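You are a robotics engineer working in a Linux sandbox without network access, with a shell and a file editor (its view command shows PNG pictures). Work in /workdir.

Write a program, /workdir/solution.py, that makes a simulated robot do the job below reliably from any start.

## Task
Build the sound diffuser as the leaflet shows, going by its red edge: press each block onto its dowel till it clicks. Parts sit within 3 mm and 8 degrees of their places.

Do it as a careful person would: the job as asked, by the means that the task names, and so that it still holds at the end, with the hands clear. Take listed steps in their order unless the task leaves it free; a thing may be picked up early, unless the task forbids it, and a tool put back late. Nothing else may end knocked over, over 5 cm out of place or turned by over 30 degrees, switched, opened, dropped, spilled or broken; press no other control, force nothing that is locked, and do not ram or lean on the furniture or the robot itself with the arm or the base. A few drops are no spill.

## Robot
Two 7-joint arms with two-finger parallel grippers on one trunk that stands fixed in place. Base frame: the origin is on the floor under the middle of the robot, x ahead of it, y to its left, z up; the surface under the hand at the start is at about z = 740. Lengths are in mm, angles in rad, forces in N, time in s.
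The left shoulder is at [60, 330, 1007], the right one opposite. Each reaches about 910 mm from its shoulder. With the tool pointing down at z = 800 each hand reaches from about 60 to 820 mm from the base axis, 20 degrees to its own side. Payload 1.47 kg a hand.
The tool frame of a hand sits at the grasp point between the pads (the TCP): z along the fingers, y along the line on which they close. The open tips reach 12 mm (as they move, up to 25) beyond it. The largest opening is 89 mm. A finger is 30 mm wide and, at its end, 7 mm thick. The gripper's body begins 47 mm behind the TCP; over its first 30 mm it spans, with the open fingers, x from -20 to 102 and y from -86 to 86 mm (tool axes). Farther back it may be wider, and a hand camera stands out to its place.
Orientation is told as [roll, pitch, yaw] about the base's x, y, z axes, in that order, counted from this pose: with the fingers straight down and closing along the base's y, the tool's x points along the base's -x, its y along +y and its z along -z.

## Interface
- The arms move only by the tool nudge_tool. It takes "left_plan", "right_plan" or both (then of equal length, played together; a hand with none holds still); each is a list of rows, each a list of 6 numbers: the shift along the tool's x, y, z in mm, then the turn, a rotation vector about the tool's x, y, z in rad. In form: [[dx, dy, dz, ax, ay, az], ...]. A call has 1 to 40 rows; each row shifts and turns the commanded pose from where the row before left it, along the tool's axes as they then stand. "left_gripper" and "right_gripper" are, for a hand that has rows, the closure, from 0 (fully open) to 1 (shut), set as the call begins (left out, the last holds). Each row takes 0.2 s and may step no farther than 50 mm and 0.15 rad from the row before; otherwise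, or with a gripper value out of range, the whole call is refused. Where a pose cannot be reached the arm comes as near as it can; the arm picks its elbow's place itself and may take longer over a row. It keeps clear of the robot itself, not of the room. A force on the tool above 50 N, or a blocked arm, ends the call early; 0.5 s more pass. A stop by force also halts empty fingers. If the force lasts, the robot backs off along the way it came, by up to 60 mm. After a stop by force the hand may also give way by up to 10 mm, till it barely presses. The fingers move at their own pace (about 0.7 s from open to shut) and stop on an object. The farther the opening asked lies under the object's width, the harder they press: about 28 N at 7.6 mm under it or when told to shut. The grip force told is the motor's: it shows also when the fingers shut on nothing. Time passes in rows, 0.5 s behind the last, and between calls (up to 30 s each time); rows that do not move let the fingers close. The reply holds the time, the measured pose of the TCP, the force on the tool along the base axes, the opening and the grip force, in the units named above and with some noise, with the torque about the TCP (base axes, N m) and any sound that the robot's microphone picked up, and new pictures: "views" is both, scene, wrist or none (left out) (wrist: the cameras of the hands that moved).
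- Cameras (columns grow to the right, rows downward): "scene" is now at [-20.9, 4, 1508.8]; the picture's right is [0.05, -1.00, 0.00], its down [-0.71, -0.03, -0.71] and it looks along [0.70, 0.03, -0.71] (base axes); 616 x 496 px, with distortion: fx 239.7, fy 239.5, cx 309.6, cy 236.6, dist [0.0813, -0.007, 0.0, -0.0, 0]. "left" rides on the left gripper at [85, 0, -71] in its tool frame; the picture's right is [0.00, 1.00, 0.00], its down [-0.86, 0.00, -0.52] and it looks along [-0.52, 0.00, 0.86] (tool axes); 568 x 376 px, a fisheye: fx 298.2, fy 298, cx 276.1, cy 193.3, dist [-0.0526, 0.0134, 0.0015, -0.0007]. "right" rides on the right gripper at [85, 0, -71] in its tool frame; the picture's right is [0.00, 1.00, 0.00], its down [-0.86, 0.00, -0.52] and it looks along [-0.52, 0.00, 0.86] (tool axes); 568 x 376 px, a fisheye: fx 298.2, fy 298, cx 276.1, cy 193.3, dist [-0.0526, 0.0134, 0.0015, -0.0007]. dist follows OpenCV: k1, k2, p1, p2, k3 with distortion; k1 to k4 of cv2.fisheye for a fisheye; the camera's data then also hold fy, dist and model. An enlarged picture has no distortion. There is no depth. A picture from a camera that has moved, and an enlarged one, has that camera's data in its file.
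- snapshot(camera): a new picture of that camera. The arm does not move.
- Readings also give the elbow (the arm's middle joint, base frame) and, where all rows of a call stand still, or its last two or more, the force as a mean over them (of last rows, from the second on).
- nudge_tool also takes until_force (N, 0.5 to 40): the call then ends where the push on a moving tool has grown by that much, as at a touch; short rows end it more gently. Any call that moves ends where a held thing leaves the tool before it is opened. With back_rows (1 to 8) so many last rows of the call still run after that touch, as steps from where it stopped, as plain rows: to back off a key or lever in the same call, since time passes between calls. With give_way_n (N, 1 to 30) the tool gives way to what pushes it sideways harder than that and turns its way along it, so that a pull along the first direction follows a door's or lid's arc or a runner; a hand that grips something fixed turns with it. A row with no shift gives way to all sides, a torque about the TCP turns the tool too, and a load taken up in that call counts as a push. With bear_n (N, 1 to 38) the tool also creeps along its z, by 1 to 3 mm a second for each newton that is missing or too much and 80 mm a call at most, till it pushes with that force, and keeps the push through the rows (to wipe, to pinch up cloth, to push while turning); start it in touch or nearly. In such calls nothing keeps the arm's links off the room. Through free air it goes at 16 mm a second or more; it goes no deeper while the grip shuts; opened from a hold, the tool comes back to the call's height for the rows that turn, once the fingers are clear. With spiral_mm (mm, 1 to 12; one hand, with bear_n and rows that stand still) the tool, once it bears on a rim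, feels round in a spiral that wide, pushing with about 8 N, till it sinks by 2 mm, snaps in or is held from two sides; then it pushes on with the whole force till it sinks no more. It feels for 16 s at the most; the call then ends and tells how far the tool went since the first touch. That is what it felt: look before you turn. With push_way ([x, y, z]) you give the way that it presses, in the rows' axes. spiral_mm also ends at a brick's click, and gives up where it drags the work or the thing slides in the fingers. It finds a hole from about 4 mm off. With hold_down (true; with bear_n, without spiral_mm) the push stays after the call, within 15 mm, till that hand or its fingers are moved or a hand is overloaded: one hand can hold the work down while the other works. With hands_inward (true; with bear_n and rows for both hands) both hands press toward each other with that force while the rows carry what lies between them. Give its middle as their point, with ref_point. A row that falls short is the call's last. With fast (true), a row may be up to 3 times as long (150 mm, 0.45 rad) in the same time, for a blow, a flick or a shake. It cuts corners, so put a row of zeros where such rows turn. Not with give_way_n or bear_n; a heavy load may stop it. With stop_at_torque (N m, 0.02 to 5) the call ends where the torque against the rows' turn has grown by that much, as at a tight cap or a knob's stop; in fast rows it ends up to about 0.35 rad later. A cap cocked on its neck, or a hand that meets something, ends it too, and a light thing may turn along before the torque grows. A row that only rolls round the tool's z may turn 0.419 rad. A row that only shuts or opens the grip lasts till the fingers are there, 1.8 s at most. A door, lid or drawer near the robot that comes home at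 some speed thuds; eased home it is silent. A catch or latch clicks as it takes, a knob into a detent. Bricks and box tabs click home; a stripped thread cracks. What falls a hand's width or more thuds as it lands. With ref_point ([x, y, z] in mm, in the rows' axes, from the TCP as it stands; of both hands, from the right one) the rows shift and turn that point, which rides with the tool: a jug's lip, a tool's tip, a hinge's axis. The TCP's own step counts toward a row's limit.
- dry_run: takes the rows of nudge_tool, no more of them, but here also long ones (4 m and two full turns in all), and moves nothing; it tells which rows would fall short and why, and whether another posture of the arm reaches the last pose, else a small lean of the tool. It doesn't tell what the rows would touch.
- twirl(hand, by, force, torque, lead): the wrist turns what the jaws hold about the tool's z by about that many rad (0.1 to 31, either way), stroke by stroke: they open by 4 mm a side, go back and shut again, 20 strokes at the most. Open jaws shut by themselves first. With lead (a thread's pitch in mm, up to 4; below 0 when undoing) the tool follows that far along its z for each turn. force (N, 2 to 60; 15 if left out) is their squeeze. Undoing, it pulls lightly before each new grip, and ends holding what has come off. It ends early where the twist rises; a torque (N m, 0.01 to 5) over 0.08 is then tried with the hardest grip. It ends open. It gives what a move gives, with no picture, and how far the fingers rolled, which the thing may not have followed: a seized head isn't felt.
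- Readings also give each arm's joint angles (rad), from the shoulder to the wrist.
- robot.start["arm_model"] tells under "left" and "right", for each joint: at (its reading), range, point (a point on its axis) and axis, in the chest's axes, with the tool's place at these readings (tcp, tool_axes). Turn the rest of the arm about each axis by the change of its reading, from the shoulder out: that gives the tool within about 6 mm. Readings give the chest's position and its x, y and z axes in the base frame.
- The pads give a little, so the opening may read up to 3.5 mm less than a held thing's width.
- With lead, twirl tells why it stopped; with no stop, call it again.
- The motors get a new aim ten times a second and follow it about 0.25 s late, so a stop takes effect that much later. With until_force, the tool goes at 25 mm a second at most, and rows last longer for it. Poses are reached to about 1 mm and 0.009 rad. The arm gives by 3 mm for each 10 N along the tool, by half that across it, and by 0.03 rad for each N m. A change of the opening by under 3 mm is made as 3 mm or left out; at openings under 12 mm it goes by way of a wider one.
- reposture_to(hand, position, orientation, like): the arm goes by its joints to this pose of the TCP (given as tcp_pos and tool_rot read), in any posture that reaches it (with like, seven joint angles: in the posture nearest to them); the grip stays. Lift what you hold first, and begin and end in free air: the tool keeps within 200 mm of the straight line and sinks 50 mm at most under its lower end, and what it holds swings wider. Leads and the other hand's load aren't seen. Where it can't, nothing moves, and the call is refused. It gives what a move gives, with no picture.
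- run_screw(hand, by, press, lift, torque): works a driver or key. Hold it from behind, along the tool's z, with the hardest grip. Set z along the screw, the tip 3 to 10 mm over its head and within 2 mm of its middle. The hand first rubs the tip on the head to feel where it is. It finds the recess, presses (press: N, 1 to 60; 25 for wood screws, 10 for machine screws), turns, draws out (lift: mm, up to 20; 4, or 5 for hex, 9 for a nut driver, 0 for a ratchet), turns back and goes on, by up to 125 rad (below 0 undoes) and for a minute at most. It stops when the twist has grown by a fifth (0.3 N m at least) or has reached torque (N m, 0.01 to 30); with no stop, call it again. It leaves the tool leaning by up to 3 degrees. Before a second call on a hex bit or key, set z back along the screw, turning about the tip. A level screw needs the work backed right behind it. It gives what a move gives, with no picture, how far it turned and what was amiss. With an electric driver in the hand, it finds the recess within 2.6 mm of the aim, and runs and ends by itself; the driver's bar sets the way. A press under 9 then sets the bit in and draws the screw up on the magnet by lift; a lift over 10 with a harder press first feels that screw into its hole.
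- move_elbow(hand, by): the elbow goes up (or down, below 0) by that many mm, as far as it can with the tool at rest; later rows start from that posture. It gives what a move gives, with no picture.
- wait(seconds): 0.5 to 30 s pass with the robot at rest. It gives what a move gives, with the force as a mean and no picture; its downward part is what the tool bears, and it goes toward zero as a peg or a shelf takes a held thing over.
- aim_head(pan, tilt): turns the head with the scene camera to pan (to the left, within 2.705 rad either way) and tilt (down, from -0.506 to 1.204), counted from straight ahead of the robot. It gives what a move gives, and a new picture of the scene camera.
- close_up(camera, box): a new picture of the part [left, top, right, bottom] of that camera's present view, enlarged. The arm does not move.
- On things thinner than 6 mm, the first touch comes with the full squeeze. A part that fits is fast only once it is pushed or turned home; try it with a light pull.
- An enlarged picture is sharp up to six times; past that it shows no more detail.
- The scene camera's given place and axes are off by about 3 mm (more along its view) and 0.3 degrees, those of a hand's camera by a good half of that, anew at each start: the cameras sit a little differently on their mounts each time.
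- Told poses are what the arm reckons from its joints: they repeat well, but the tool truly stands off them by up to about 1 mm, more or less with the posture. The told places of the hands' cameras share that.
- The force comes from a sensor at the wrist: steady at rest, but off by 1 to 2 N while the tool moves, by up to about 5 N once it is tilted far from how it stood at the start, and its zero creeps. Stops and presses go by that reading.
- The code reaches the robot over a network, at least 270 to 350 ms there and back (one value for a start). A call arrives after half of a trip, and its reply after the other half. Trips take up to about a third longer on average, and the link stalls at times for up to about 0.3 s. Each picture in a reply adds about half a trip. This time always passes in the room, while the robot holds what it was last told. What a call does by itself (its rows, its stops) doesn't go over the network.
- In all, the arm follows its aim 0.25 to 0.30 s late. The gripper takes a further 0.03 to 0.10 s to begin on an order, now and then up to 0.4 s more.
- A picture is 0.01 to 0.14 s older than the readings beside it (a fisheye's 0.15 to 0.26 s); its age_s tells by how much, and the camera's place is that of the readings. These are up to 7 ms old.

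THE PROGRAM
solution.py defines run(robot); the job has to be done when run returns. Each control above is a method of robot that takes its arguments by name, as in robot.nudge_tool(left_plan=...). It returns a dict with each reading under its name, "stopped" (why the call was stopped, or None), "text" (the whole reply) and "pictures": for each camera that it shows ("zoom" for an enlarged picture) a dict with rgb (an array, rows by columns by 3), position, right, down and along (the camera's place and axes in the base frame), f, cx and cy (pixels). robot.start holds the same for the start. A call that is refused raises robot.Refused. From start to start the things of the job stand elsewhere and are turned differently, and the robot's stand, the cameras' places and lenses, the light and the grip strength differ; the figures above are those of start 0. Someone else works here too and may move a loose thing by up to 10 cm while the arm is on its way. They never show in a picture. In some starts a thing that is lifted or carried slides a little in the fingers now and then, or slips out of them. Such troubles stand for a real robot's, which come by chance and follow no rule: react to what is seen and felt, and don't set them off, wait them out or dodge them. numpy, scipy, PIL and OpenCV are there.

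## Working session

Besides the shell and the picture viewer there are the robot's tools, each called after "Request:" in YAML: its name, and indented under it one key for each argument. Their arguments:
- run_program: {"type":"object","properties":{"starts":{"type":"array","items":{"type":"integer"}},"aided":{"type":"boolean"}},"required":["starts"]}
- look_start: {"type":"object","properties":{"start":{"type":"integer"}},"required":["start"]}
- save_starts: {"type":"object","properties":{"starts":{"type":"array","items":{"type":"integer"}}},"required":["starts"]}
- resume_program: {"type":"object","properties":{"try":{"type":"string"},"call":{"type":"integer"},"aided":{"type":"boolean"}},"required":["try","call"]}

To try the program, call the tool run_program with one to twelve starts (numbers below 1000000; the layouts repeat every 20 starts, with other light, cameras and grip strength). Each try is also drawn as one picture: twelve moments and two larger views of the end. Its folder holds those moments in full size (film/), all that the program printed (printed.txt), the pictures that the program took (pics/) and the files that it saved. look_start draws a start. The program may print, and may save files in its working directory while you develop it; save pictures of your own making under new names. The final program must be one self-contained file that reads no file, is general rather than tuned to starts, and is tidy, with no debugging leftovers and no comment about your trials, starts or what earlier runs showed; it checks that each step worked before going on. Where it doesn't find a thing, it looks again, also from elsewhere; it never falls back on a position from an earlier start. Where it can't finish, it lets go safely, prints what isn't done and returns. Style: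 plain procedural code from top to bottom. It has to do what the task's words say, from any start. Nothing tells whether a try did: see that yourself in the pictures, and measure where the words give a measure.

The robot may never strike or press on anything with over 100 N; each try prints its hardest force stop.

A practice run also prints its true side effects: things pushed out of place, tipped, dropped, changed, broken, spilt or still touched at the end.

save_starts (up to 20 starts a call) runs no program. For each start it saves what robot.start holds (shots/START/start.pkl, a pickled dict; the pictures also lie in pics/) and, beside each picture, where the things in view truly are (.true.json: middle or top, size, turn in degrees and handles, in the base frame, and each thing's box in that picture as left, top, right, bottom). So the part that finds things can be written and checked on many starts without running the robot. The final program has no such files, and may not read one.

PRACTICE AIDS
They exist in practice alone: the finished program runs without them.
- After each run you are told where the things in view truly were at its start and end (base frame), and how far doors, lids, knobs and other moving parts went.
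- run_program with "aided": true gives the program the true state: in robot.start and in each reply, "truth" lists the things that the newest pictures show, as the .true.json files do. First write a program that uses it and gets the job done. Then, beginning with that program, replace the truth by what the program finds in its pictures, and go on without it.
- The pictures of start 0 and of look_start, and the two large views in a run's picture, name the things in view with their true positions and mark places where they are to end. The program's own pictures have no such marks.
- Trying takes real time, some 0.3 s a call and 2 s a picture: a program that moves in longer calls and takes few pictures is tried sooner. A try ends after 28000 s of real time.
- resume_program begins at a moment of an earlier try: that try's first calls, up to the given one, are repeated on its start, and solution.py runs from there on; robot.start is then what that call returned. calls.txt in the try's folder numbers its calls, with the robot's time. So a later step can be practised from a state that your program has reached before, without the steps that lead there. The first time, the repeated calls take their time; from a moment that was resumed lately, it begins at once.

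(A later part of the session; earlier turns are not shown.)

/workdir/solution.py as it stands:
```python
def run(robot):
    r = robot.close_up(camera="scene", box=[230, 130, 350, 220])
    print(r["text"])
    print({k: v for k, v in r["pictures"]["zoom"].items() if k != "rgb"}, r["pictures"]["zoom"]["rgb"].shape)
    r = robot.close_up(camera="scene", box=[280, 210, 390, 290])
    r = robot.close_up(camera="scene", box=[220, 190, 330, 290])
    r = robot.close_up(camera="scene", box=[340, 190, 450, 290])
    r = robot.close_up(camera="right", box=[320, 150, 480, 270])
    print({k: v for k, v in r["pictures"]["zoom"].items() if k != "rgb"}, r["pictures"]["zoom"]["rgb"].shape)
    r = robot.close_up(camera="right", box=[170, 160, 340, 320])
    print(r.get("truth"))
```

```bash
cd /workdir && ls -R runs/003_start0; head -c 1500 runs/003_start0/printed.txt; cat runs/003_start0/calls.txt
```

```text
runs/003_start0:
calls.txt
film
film.png
pics
printed.txt
solution.py

runs/003_start0/film:
00_0s.png
01_0s.png
02_0s.png
03_0s.png
04_0s.png
05_0s.png
06_3s.png
07_3s.png
08_3s.png
09_3s.png
10_3s.png
11_3s.png

runs/003_start0/pics:
000_left.json
000_left.png
000_right.json
000_right.png
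000_scene.json
000_scene.png
001_zoom.json
001_zoom.png
002_zoom.json
002_zoom.png
003_zoom.json
003_zoom.png
004_zoom.json
004_zoom.png
005_zoom.json
005_zoom.png
006_zoom.json
006_zoom.png
5.17 times; it has an f, cx and cy of its own
{'position': array([ -20.9,    4. , 1508.8]), 'right': array([ 0.0487, -0.9988,  0.    ]), 'down': array([-0.7079, -0.0345, -0.7055]), 'along': array([ 0.7046,  0.0343, -0.7088]), 'f': 1238.3, 'cx': 407.6, 'cy': 564.0, 'age_s': 0.028} (500, 616, 3)
{'position': array([ 355.6, -255.8, 1132.6]), 'right': array([ 0.e+00,  1.e+00, -3.e-04]), 'down': array([8.559e-01, 1.000e-04, 5.171e-01]), 'along': array([ 5.171e-01, -3.000e-04, -8.559e-01]), 'f': 786.2, 'cx': -117.0, 'cy': 225.9, 'age_s': 0.22} (568, 568, 3)
[{'name': 'diffuser backing panel', 'centre': [616.0, -50.0, 765.0], 'size': [214.0, 155.0, 27.0], 'yaw': -90.0, 'tilt': 0, 'foot_top_z': [752.0, 779.0]}, {'name': 'tall diffuser block', 'centre': [815.0, 156.0, 771.0], 'size': [38.0, 38.0, 105.0], 'yaw': -71.0, 'tilt': 90, 'foot_top_z': [752.0, 790.0]}, {'name': 'tall diffuser block', 'centre': [796.0, -227.0, 771.0], 'size': [38.0, 38.0, 105.0], 'yaw': 73.0, 'tilt': 90, 'foot_top_z': [752.0, 790.0]}, {'name': 'tall diffuser block', 'centre': [759.0, 182.0, 804.0], 'size': [38.0, 38.0, 105.0], 'yaw': -90.0, 'tilt': 0, 'foot_top_z': [752.0, 857.0]}, {'name': 'tall diffuser block', 'centre': [790.0, -301.0, 771.0], 'size': [38.0, 38.0, 105.0], 'yaw': -81.0, 'tilt': 90, 'foot_top_z': [752.0, 790.0]}, {'name': 'high diffuser block', 'centre': [705.0, 111.0, 771.0], 'size': [38.0, 38.0, 80.0], 'yaw': 31.0, 'tilt': 90, 'foot_top_z': [752.0, 790.0]}, {'name': 'high diffuser block', 'c1 0.2 s close_up
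2 0.9 s close_up
3 1.4 s close_up
4 2.0 s close_up
5 2.5 s close_up
6 3.1 s close_up
```

View /workdir/runs/003_start0/film.png

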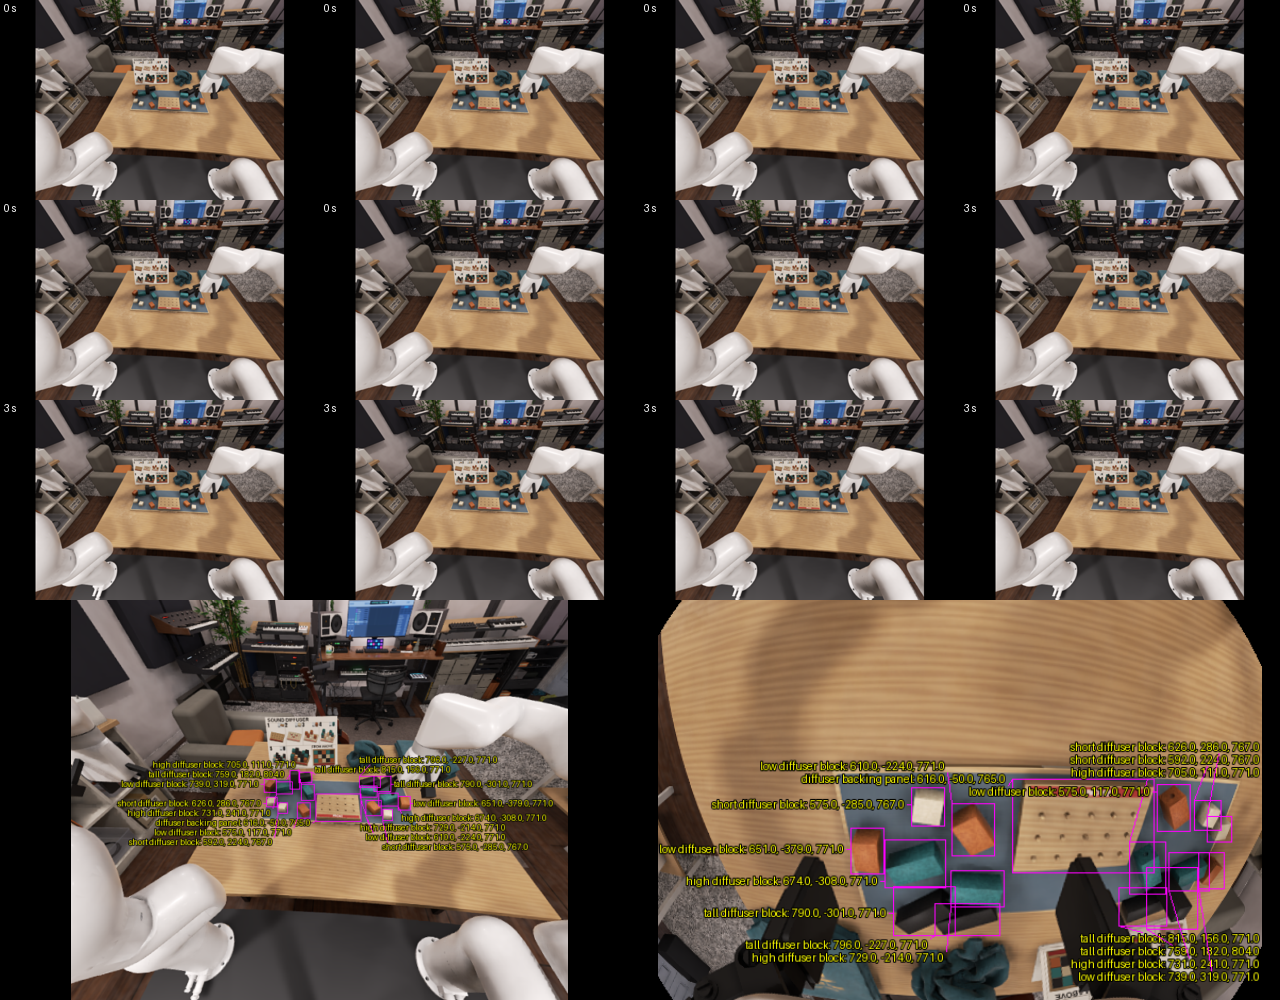

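View /workdir/runs/003_start0/pics/001_zoom.png

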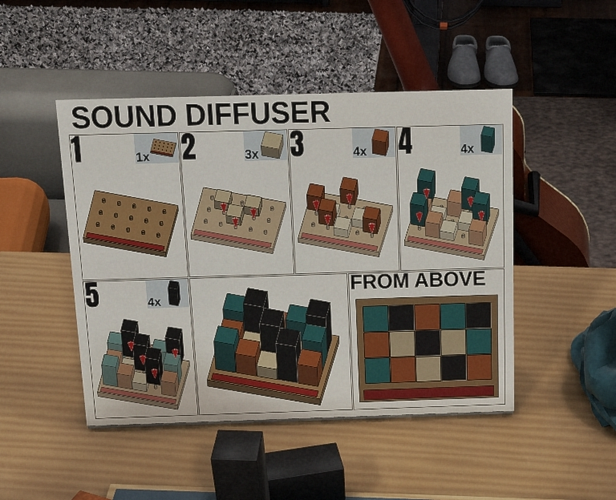

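View /workdir/runs/003_start0/pics/002_zoom.png

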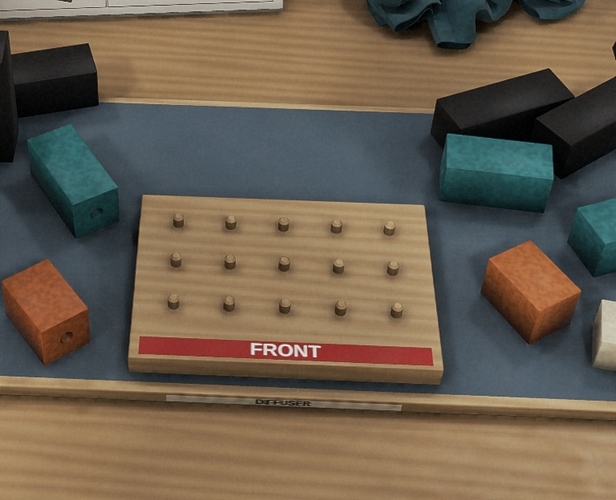

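View /workdir/runs/003_start0/pics/003_zoom.png

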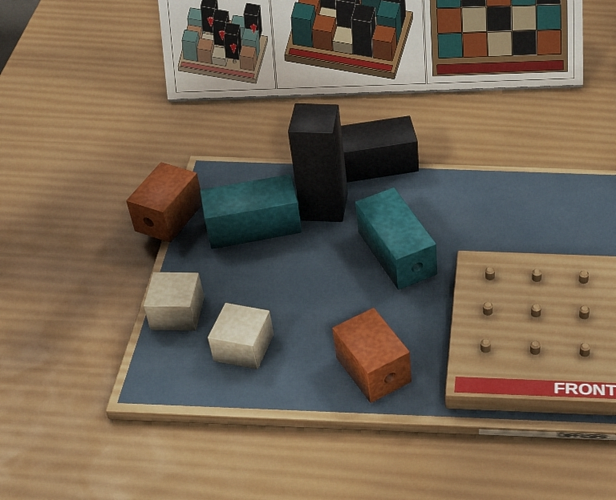

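View /workdir/runs/003_start0/pics/005_zoom.png

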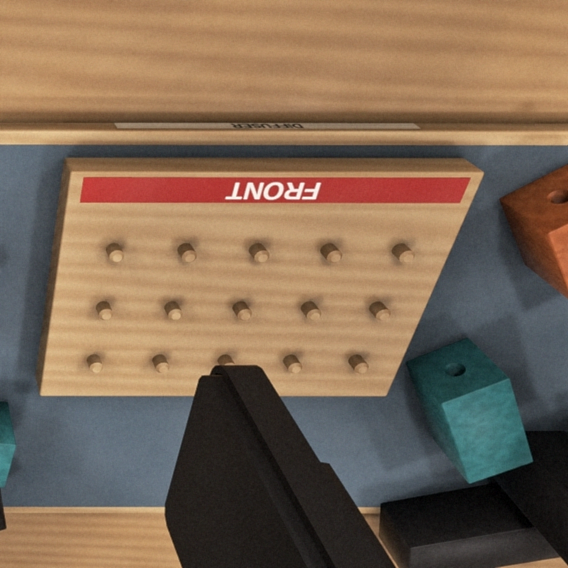

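View /workdir/runs/003_start0/pics/006_zoom.png

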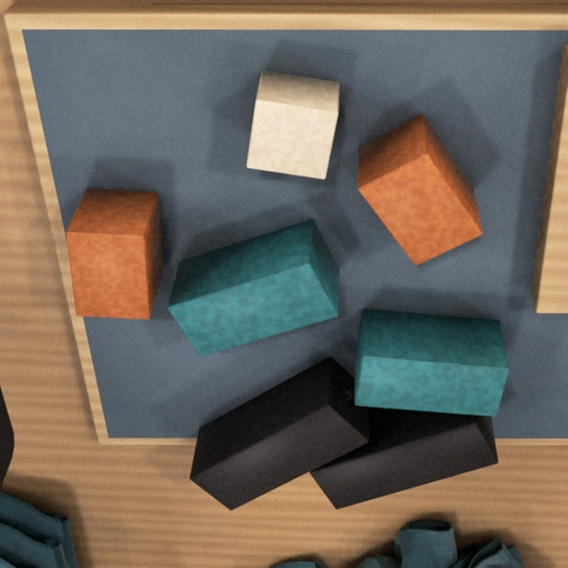

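```bash
cd /workdir && mkdir -p dev && cat > dev/mont.py <<'EOF'
import pickle,cv2,numpy as np
ims=[]
for s in range(20):
    st=pickle.load(open(f'shots/{s}/start.pkl','rb'))
    p=st['pictures']['scene']
    d=np.array([720,-20,780])-p['position']
    u=p['cx']+p['f']*(d@p['right'])/(d@p['along']); v=p['cy']+p['f']*(d@p['down'])/(d@p['along'])
    u=int(u);v=int(v)
    c=p['rgb'][v-105:v+55,u-130:u+130]
    c=cv2.resize(c,(390,240),interpolation=cv2.INTER_CUBIC)
    cv2.putText(c,str(s),(5,20),0,0.7,(255,255,0),2)
    ims.append(c)
m=np.vstack([np.hstack(ims[i*4:i*4+4]) for i in range(5)])
cv2.imwrite('dev/m.png',m[:,:,::-1])
EOF
python3 dev/mont.py
```

```text
(no output)
```

View /workdir/dev/m.png

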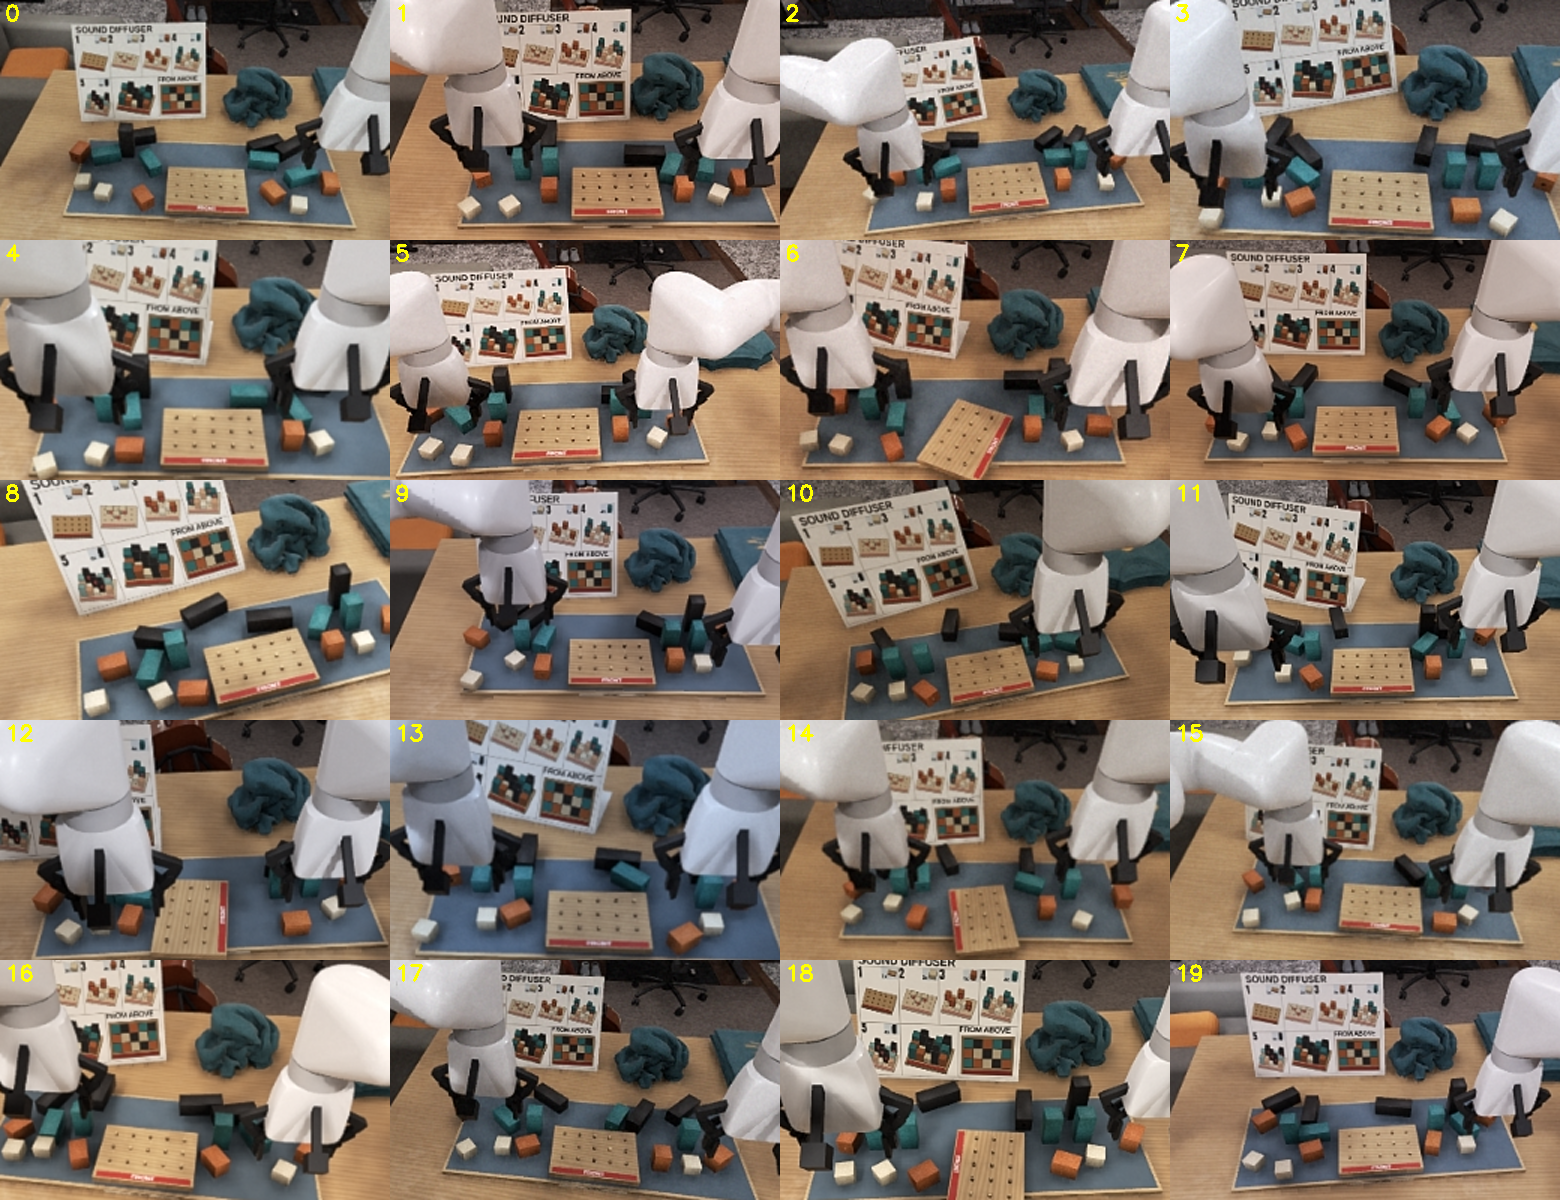

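```bash
cd /workdir && cat > dev/base.py <<'EOF'
import time, pickle
import numpy as np, cv2
from scipy.spatial.transform import Rotation as Rot
R0 = np.diag([-1.0, 1.0, -1.0])
def rotv(v): return Rot.from_rotvec(v).as_matrix()
def rz(a): return rotv([0, 0, a])
def ry(a): return rotv([0, a, 0])
def rx(a): return rotv([a, 0, 0])
def pose(r, h): return np.array(r[h + "_tcp_pos"], float), Rot.from_euler("xyz", r[h + "_tool_rot"]).as_matrix() @ R0
def rows_to(p, R, targets, step=45.0, turn=0.14):
    rows = []
    for q, Q in targets:
        q = np.array(q, float)
        w = Rot.from_matrix(R.T @ Q).as_rotvec()
        n = max(1, int(np.ceil(max(np.linalg.norm(q - p) / step, np.linalg.norm(w) / turn))))
        d = (q - p) / n
        for i in range(n):
            rows.append([float(x) for x in np.r_[R.T @ d, w / n]])
            R = R @ rotv(w / n)
        p, R = q, Q
    return rows
LAST = {}
def call(robot, name, **k):
    t = time.time()
    r = getattr(robot, name)(**k)
    if "time" in r and "left_tcp_pos" in r: LAST.update(r)
    print(name, {a: (len(b) if a.endswith("plan") else b) for a, b in k.items()}, "real %.1f" % (time.time() - t), "sim", r.get("time"), r.get("stopped"))
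    return r
def go(robot, h, targets, grip=None, step=45.0, still=0, **k):
    p, R = pose(LAST, h)
    rows = rows_to(p, R, targets, step) + [[0.0] * 6] * still
    if grip is not None: k[h + "_gripper"] = grip
    while rows:
        r = call(robot, "nudge_tool", **{h + "_plan": rows[:40]}, **k)
        rows = rows[40:]
        if r["stopped"]: break
    p, R = pose(LAST, h)
    if targets: print("   err", np.round(p - targets[-1][0], 2), np.round(Rot.from_matrix(R @ targets[-1][1].T).as_rotvec(), 4), "q", r[h + "_joint angles"], "F", r[h + "_ft_force"], "w", r[h + "_gripper_width"], r[h + "_grip_force"])
    return r
def proj(pic, P):
    d = np.asarray(P, float) - pic["position"]
    x, y, z = d @ pic["right"], d @ pic["down"], d @ pic["along"]
    k = pic.get("dist")
    if k is None: s = 1 / z
    elif pic["model"] == "fisheye":
        r = np.hypot(x, y) + 1e-9; t = np.arctan2(r, z)
        s = t * (1 + k[0] * t**2 + k[1] * t**4 + k[2] * t**6 + k[3] * t**8) / r
    else:
        r2 = (x * x + y * y) / z**2; s = (1 + k[0] * r2 + k[1] * r2**2 + k[4] * r2**3) / z
    return np.stack([pic["cx"] + pic["f"] * x * s, pic["cy"] + pic.get("fy", pic["f"]) * y * s], -1)
def zoom(robot, cam, pic, P, half):
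    u, v = proj(pic, P)
    return call(robot, "close_up", camera=cam, box=[int(u - half), int(v - half), int(u + half), int(v + half)])
EOF
cat dev/base.py > solution.py; cat >> solution.py <<'EOF'
def run(robot):
    LAST.update(robot.start)
    S = robot.start["pictures"]["scene"]
    h = "right"
    P = np.array([400., -100, 1000])
    r = go(robot, h, [([400, -250, 1050], rz(0) @ R0), ([400, -200, 1050], rz(-1.5) @ R0), (P, rz(-2.6) @ R0)], views="both")
    print(r["text"])
    # side views of the gripper: tool axis across the head camera's view
    v = P - S["position"]; v /= np.linalg.norm(v)
    z = np.cross([0, 0, 1.], v); z /= np.linalg.norm(z)
    x = -v; R = np.c_[x, np.cross(z, x), z]
    R2 = R @ rz(-np.pi / 2)
    for Q in (R2, R):
        d = call(robot, "dry_run", right_plan=rows_to(*pose(LAST, h), [(P, Q)])); print(d["text"])
        r = go(robot, h, [(P, Q)], views="scene")
        zoom(robot, "scene", S, P - 50 * z, 50)
        zoom(robot, "scene", S, P - 150 * z, 100)
        pickle.dump(pose(LAST, h), open("pose%d.pkl" % (Q is R), "wb"))
    for g in (0.4, 0.55):
        r = go(robot, h, [], grip=g, still=4, views="wrist"); print(r["right_gripper_width"])
        zoom(robot, "scene", S, P - 50 * z, 50)
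    r = go(robot, h, [(P, R2)], views="none")
    r = go(robot, h, [(P, rz(-2.6) @ R0)], grip=0)
    r = go(robot, h, [([600, -50, 900], rz(np.pi) @ R0)], views="wrist")
    call(robot, "close_up", camera="right", box=[130, 30, 430, 330])
    r = go(robot, h, [([600, -50, 900], rz(-np.pi / 2) @ R0)], views="wrist")
    call(robot, "close_up", camera="right", box=[130, 30, 430, 330])
    call(robot, "aim_head", pan=1.2, tilt=0.6)
    call(robot, "aim_head", pan=-1.2, tilt=0.6)
EOF
```

```text
(no output)
```

Request:
run_program:
  starts: [0]

```text
start 0: the program ran to its end; ended at 44 s after 21 calls; force stops 0; side effects: none; picture: runs/004_start0/film.png
truly, at the start (base frame, mm): diffuser backing panel middle [616.0, -50.0, 765.0], turned -90.0 degrees; tall diffuser block middle [815.0, 156.0, 771.0], turned -71.0 degrees; tall diffuser block middle [796.0, -227.0, 771.0], turned 73.0 degrees; tall diffuser block middle [759.0, 182.0, 804.0], turned -90.0 degrees; tall diffuser block middle [790.0, -301.0, 771.0], turned -81.0 degrees; high diffuser block middle [705.0, 111.0, 771.0], turned 31.0 degrees; high diffuser block middle [729.0, -214.0, 771.0], turned -94.0 degrees; high diffuser block middle [731.0, 241.0, 771.0], turned -70.0 degrees; high diffuser block middle [674.0, -308.0, 771.0], turned 109.0 degrees; low diffuser block middle [651.0, -379.0, 771.0], turned 176.0 degrees; low diffuser block middle [739.0, 319.0, 771.0], turned 70.0 degrees; low diffuser block middle [575.0, 117.0, 771.0], turned 36.0 degrees; low diffuser block middle [610.0, -224.0, 771.0], turned -148.0 degrees; short diffuser block middle [592.0, 224.0, 767.0], turned 80.0 degrees; short diffuser block middle [575.0, -285.0, 767.0], turned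 170.0 degrees; short diffuser block middle [626.0, 286.0, 767.0], turned -178.0 degrees
truly, at the end (base frame, mm): diffuser backing panel middle [616.0, -50.0, 765.0], turned -90.0 degrees; tall diffuser block middle [815.0, 156.0, 771.0], turned -71.0 degrees; tall diffuser block middle [796.0, -227.0, 771.0], turned 73.0 degrees; tall diffuser block middle [759.0, 182.0, 804.0], turned -90.0 degrees; tall diffuser block middle [790.0, -301.0, 771.0], turned -81.0 degrees; high diffuser block middle [705.0, 111.0, 771.0], turned 31.0 degrees; high diffuser block middle [729.0, -214.0, 771.0], turned -94.0 degrees; high diffuser block middle [731.0, 241.0, 771.0], turned -70.0 degrees; high diffuser block middle [674.0, -308.0, 771.0], turned 109.0 degrees; low diffuser block middle [651.0, -379.0, 771.0], turned 176.0 degrees; low diffuser block middle [575.0, 117.0, 771.0], turned 36.0 degrees; low diffuser block middle [610.0, -224.0, 771.0], turned -148.0 degrees; short diffuser block middle [592.0, 224.0, 767.0], turned 80.0 degrees; short diffuser block middle [575.0, -285.0, 767.0], turned 170.0 degrees; short diffuser block middle [626.0, 286.0, 767.0], turned -178.0 degrees; diffuser work board middle [674.0, -50.0, 746.0], turned -90.0 degrees
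l's z of: [2.967, -4.014]
chest position: [0.1, 0.1, 1007.0]
chest axes: [[1.0, 0.0, 0.0], [0.0, 1.0, 0.0], [0.0, 0.0, 1.0]]
head pan, tilt: [0.049, 0.787]
dry_run {'right_plan': 23} real 0.3 sim None None
every row is in reach
nudge_tool {'right_plan': 23, 'views': 'scene'} real 2.9 sim 11.2 None
   err [-0.9  0.2  0.1] [0.0089 0.0037 0.0008] q [1.763, -1.58, -1.618, 2.395, -3.079, -0.314, -0.805] F [-2.9, -1.1, 0.7] w 89.0 0.0
close_up {'camera': 'scene', 'box': [324, 214, 424, 314]} real 0.9 sim None None
close_up {'camera': 'scene', 'box': [314, 173, 514, 373]} real 0.8 sim None None
dry_run {'right_plan': 12} real 0.3 sim None None
every row is in reach
nudge_tool {'right_plan': 12, 'views': 'scene'} real 2.1 sim 16.2 None
   err [ 0.7 -0.7 -0.6] [-0.0051  0.0033  0.0009] q [1.784, -1.314, -1.866, 2.505, -2.173, -0.424, -0.222] F [-3.4, -1.6, -0.2] w 89.0 0.0
close_up {'camera': 'scene', 'box': [324, 214, 424, 314]} real 0.6 sim None None
close_up {'camera': 'scene', 'box': [314, 173, 514, 373]} real 0.7 sim None None
nudge_tool {'right_plan': 4, 'views': 'wrist', 'right_gripper': 0.4} real 1.9 sim 19.3 None
52.8
close_up {'camera': 'scene', 'box': [324, 214, 424, 314]} real 0.6 sim None None
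nudge_tool {'right_plan': 4, 'views': 'wrist', 'right_gripper': 0.55} real 1.4 sim 22.0 None
40.0
close_up {'camera': 'scene', 'box': [324, 214, 424, 314]} real 0.8 sim None None
nudge_tool {'right_plan': 12, 'views': 'none'} real 1.3 sim 26.0 None
   err [-0.5  0.3  0.5] [-0.0049  0.0019 -0.0012] q [1.765, -1.48, -1.728, 2.424, -2.684, -0.326, -1.244] F [-3.1, -1.3, 0.4] w 40.0 0.1
nudge_tool {'right_plan': 23, 'right_gripper': 0} real 2.2 sim 31.6 None
   err [-0.3 -0.2  0.7] [ 0.007   0.0019 -0.002 ] q [2.407, -1.33, -1.038, 2.066, -1.08, 1.888, 0.942] F [-0.2, -0.1, -0.4] w 89.0 0.0
nudge_tool {'right_plan': 6, 'views': 'wrist'} real 2.0 sim 33.9 None
   err [-0.5  0.3 -0.8] [-0.007  -0.      0.0056] q [2.782, -1.33, -1.464, 1.426, -1.349, 1.714, 1.089] F [-0.3, 0.2, -0.5] w 89.0 0.0
close_up {'camera': 'right', 'box': [130, 30, 430, 330]} real 1.0 sim None None
nudge_tool {'right_plan': 12, 'views': 'wrist'} real 2.7 sim 37.9 None
   err [ 0.4 -0.1  0.8] [ 0.004  -0.002  -0.0092] q [2.782, -1.375, -1.41, 1.429, -1.398, 1.749, -0.463] F [-0.1, 0.2, -0.3] w 89.0 0.0
close_up {'camera': 'right', 'box': [130, 30, 430, 330]} real 0.9 sim None None
aim_head {'pan': 1.2, 'tilt': 0.6} real 1.5 sim 40.7 None
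aim_head {'pan': -1.2, 'tilt': 0.6} real 1.9 sim 43.9 None
```

```bash
cd /workdir; cat runs/004*/printed.txt; ls runs/004*/ runs/004*/pics | grep -v json
```

```text
nudge_tool {'right_plan': 20, 'views': 'both'} real 4.0 sim 5.0 None
   err [-0.4 -0.5  0.2] [-0.0027 -0.0051 -0.001 ] q [1.101, -0.25, -0.461, 2.178, -0.124, 1.187, 0.159] F [0.0, -0.2, -0.1] w 89.0 0.0
time: 5.0
left_tcp_pos: [378.3, 573.1, 1091.7]
left_tool_rot: [0.0, 0.0, 0.0]
left_ft_force: [0.1, -0.2, 0.1]
left_moment: [0.03, 0.01, 0.0]
left_gripper_width: 89.0
left_grip_force: 0.1
left_joint angles: [-0.843, -0.265, 0.162, 1.955, 0.042, 1.449, 2.449]
left_elbow: [47.9, 304.0, 1303.0]
right_tcp_pos: [399.6, -100.5, 1000.2]
right_tool_rot: [0.005, 0.003, -2.601]
right_ft_force: [0.0, -0.2, -0.1]
right_moment: [0.04, -0.01, -0.01]
right_gripper_width: 89.0
right_grip_force: 0.0
right_joint angles: [1.101, -0.25, -0.461, 2.178, -0.124, 1.187, 0.159]
right_elbow: [68.9, -364.1, 1303.1]
right joints allow a turn about the tool's z of: [2.967, -4.014]
chest position: [0.1, 0.1, 1007.0]
chest axes: [[1.0, 0.0, 0.0], [0.0, 1.0, 0.0], [0.0, 0.0, 1.0]]
head pan, tilt: [0.049, 0.787]
dry_run {'right_plan': 23} real 0.3 sim None None
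every row is in reach
nudge_tool {'right_plan': 23, 'views': 'scene'} real 2.9 sim 11.2 None
   err [-0.9  0.2  0.1] [0.0089 0.0037 0.0008] q [1.763, -1.58, -1.618, 2.395, -3.079, -0.314, -0.805] F [-2.9, -1.1, 0.7] w 89.0 0.0
close_up {'camera': 'scene', 'box': [324, 214, 424, 314]} real 0.9 sim None None
close_up {'camera': 'scene', 'box': [314, 173, 514, 373]} real 0.8 sim None None
dry_run {'right_plan': 12} real 0.3 sim None None
every row is in reach
nudge_tool {'right_plan': 12, 'views': 'scene'} real 2.1 sim 16.2 None
   err [ 0.7 -0.7 -0.6] [-0.0051  0.0033  0.0009] q [1.784, -1.314, -1.866, 2.505, -2.173, -0.424, -0.222] F [-3.4, -1.6, -0.2] w 89.0 0.0
close_up {'camera': 'scene', 'box': [324, 214, 424, 314]} real 0.6 sim None None
close_up {'camera': 'scene', 'box': [314, 173, 514, 373]} real 0.7 sim None None
nudge_tool {'right_plan': 4, 'views': 'wrist', 'right_gripper': 0.4} real 1.9 sim 19.3 None
52.8
close_up {'camera': 'scene', 'box': [324, 214, 424, 314]} real 0.6 sim None None
nudge_tool {'right_plan': 4, 'views': 'wrist', 'right_gripper': 0.55} real 1.4 sim 22.0 None
40.0
close_up {'camera': 'scene', 'box': [324, 214, 424, 314]} real 0.8 sim None None
nudge_tool {'right_plan': 12, 'views': 'none'} real 1.3 sim 26.0 None
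   err [-0.5  0.3  0.5] [-0.0049  0.0019 -0.0012] q [1.765, -1.48, -1.728, 2.424, -2.684, -0.326, -1.244] F [-3.1, -1.3, 0.4] w 40.0 0.1
nudge_tool {'right_plan': 23, 'right_gripper': 0} real 2.2 sim 31.6 None
   err [-0.3 -0.2  0.7] [ 0.007   0.0019 -0.002 ] q [2.407, -1.33, -1.038, 2.066, -1.08, 1.888, 0.942] F [-0.2, -0.1, -0.4] w 89.0 0.0
nudge_tool {'right_plan': 6, 'views': 'wrist'} real 2.0 sim 33.9 None
   err [-0.5  0.3 -0.8] [-0.007  -0.      0.0056] q [2.782, -1.33, -1.464, 1.426, -1.349, 1.714, 1.089] F [-0.3, 0.2, -0.5] w 89.0 0.0
close_up {'camera': 'right', 'box': [130, 30, 430, 330]} real 1.0 sim None None
nudge_tool {'right_plan': 12, 'views': 'wrist'} real 2.7 sim 37.9 None
   err [ 0.4 -0.1  0.8] [ 0.004  -0.002  -0.0092] q [2.782, -1.375, -1.41, 1.429, -1.398, 1.749, -0.463] F [-0.1, 0.2, -0.3] w 89.0 0.0
close_up {'camera': 'right', 'box': [130, 30, 430, 330]} real 0.9 sim None None
aim_head {'pan': 1.2, 'tilt': 0.6} real 1.5 sim 40.7 None
aim_head {'pan': -1.2, 'tilt': 0.6} real 1.9 sim 43.9 None
runs/004_start0/:
calls.txt
film
film.png
pics
pose0.pkl
pose1.pkl
printed.txt
solution.py

runs/004_start0/pics:
000_left.png
000_right.png
000_scene.png
001_right.png
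001_scene.png
003_scene.png
004_zoom.png
005_zoom.png
007_scene.png
008_zoom.png
009_zoom.png
010_right.png
011_zoom.png
012_right.png
014_zoom.png
018_right.png
019_zoom.png
020_right.png
022_zoom.png
023_scene.png
024_scene.png
```

```bash
cd /workdir && cat > dev/tile.py <<'EOF'
import sys,cv2,numpy as np,os
cols=int(sys.argv[1]); w=int(sys.argv[2]); fs=sys.argv[3:]
ims=[]
for f in fs:
    i=cv2.imread(f); s=w/i.shape[1]
    i=cv2.resize(i,None,fx=s,fy=s,interpolation=cv2.INTER_AREA if s<1 else cv2.INTER_CUBIC)[:,:w]
    if i.shape[1]<w: i=np.pad(i,((0,0),(0,w-i.shape[1]),(0,0)))
    cv2.putText(i,os.path.basename(f)[:-4],(4,14),0,0.5,(0,255,255),1); ims.append(i)
rows=[]
for k in range(0,len(ims),cols):
    r=ims[k:k+cols]; h=max(i.shape[0] for i in r)
    r=[np.pad(i,((0,h-i.shape[0]),(0,0),(0,0))) for i in r]
    r+= [np.zeros((h,w,3),np.uint8)]*(cols-len(r))
    rows.append(np.hstack(r))
cv2.imwrite('/workdir/dev/m.png',np.vstack(rows))
EOF
cd runs/004_start0/pics; python3 /workdir/dev/tile.py 3 520 004_zoom.png 005_zoom.png 008_zoom.png 009_zoom.png 014_zoom.png 012_right.png 018_right.png 023_scene.png 024_scene.png
```

```text
(no output)
```

View /workdir/dev/m.png

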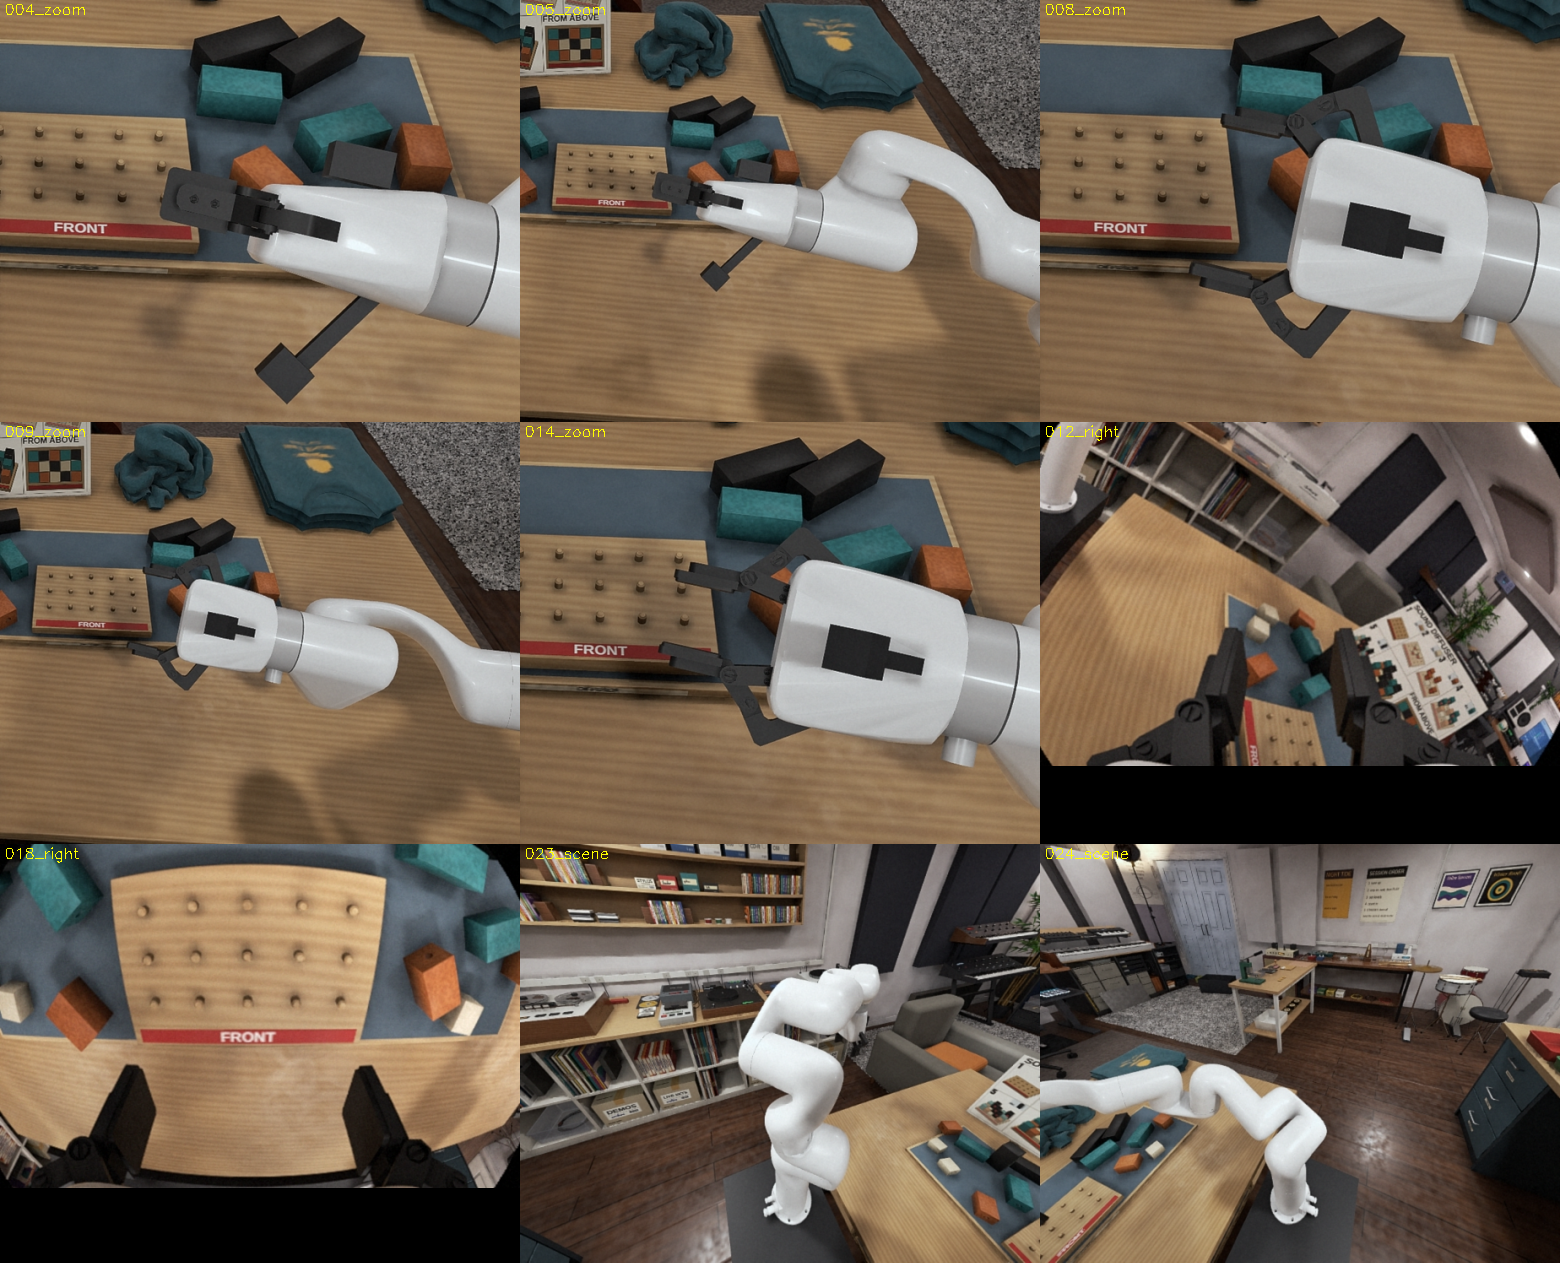

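```bash
cd /workdir && cat > dev/io_.py <<'EOF'
import json,cv2,numpy as np
def load(f):
    f=f[:-4] if f.endswith('.png') else f
    p=json.load(open(f+'.json'))
    for k in ('position','right','down','along','dist'):
        if k in p: p[k]=np.array(p[k],float)
    p['rgb']=cv2.imread(f+'.png')[:,:,::-1].copy()
    return p
EOF
cat > dev/grip.py <<'EOF'
import sys; sys.path.insert(0,'dev')
from base import *; from io_ import load
d='runs/004_start0/'
def rect(f,ps,ax,off,zr,wr,s):
    pic=load(d+'pics/'+f); p,R=pickle.load(open(d+ps,'rb'))
    zz,ww=np.meshgrid(np.arange(zr[1],zr[0],-1/s),np.arange(wr[1],wr[0],-1/s))
    P=p+zz[...,None]*R[:,2]+ww[...,None]*R[:,ax]+off*R[:,1-ax]
    uv=proj(pic,P).astype(np.float32)
    im=cv2.remap(pic['rgb'],uv[...,0],uv[...,1],cv2.INTER_CUBIC)[:,:,::-1].copy()
    im=(255*(im/255.)**0.6).astype(np.uint8)
    st=10 if s>3 else 20
    for z in range(zr[1],zr[0],-st):
        x=int((zr[1]-z)*s); im[:,x]=im[:,x]//2+(0,100,100); cv2.putText(im,str(z),(x,10),0,0.3,(0,0,255))
    for w in range(wr[1],wr[0],-st):
        y=int((wr[1]-w)*s); im[y]=im[y]//2+(0,100,100); cv2.putText(im,str(w),(0,y),0,0.3,(0,0,255))
    return im
a=rect('005_zoom','pose0.pkl',0,0,(-340,40),(-120,120),2)
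b=rect('008_zoom','pose1.pkl',1,8,(-150,40),(-100,100),4)
c=rect('014_zoom','pose1.pkl',1,8,(-150,40),(-100,100),4)
e=rect('004_zoom','pose0.pkl',0,0,(-150,40),(-80,120),4)[:480*2]
e=rect('009_zoom','pose1.pkl',1,0,(-340,40),(-120,120),2)
cv2.imwrite('dev/m.png',np.vstack([np.hstack([a,e]),np.hstack([b,c])]))
EOF
python3 dev/grip.py
```

```text
(no output)
```

View /workdir/dev/m.png

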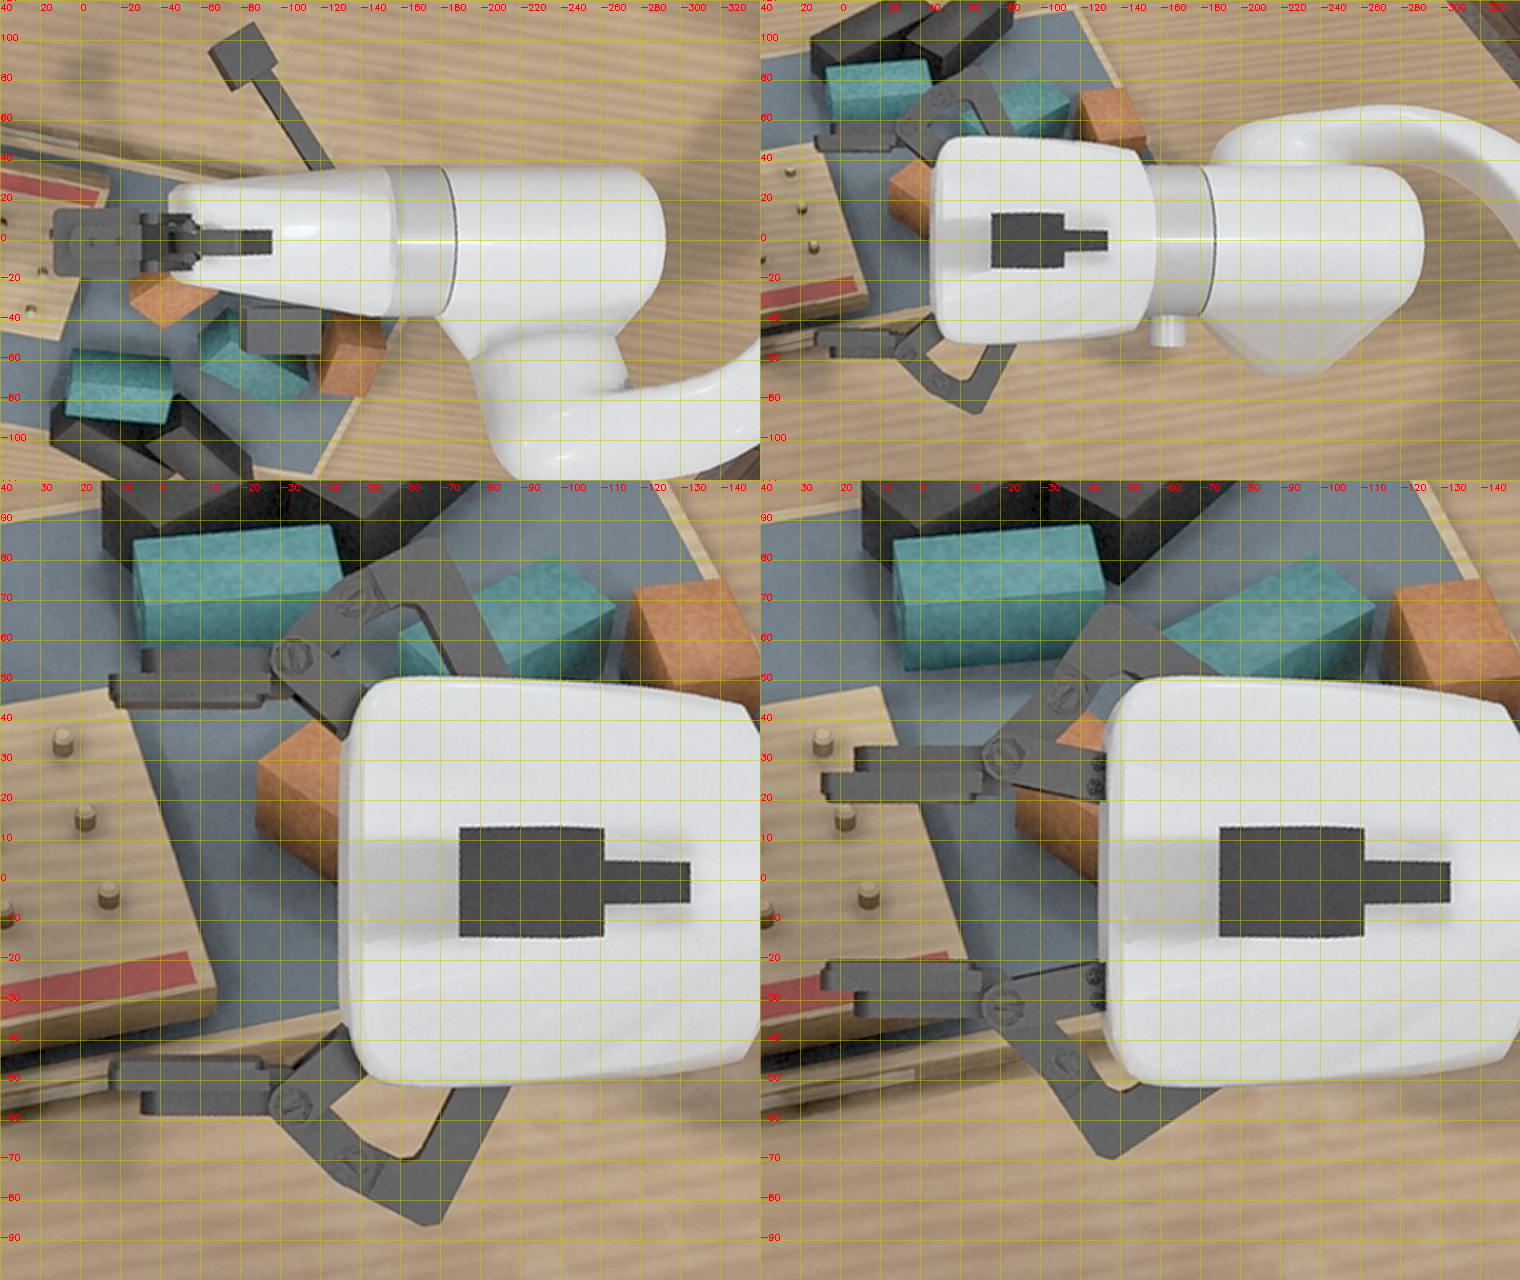

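```bash
cd /workdir && cat > dev/pan.py <<'EOF'
import sys; sys.path.insert(0,'dev')
from base import *; from io_ import load
d='runs/004_start0/pics/'
def rect(f,z,s=3.4):
    pic=load(d+f)
    xx,yy=np.meshgrid(np.arange(90,-90,-1/s),np.arange(110,-110,-1/s),indexing='ij')
    P=np.stack([616+xx,-50+yy,z+0*xx],-1)
    uv=proj(pic,P).astype(np.float32)
    im=cv2.remap(pic['rgb'],uv[...,0],uv[...,1],cv2.INTER_CUBIC)[:,:,::-1].copy()
    for z_ in range(110,-110,-10):
        x=int((110-z_)*s); im[:,x]=im[:,x]*0.8; cv2.putText(im,str(z_),(x,10),0,0.3,(0,0,255))
    for w in range(90,-90,-10):
        y=int((90-w)*s); im[y]=im[y]*0.8; cv2.putText(im,str(w),(0,y),0,0.3,(0,0,255))
    return im
cv2.imwrite('dev/m.png',np.vstack([np.hstack([rect('019_zoom',z),rect('022_zoom',z)]) for z in (770,779)]))
EOF
python3 dev/pan.py; cat runs/004_start0/pics/019_zoom.json
```

```text
{"position": [685.3, -49.7, 970.4], "right": [0.0059, -1.0, 0.0047], "down": [-0.857, -0.0026, 0.5153], "along": [-0.5153, -0.0071, -0.857], "f": 438.5, "cx": 274.4, "cy": 315.3, "age_s": 0.211}
```

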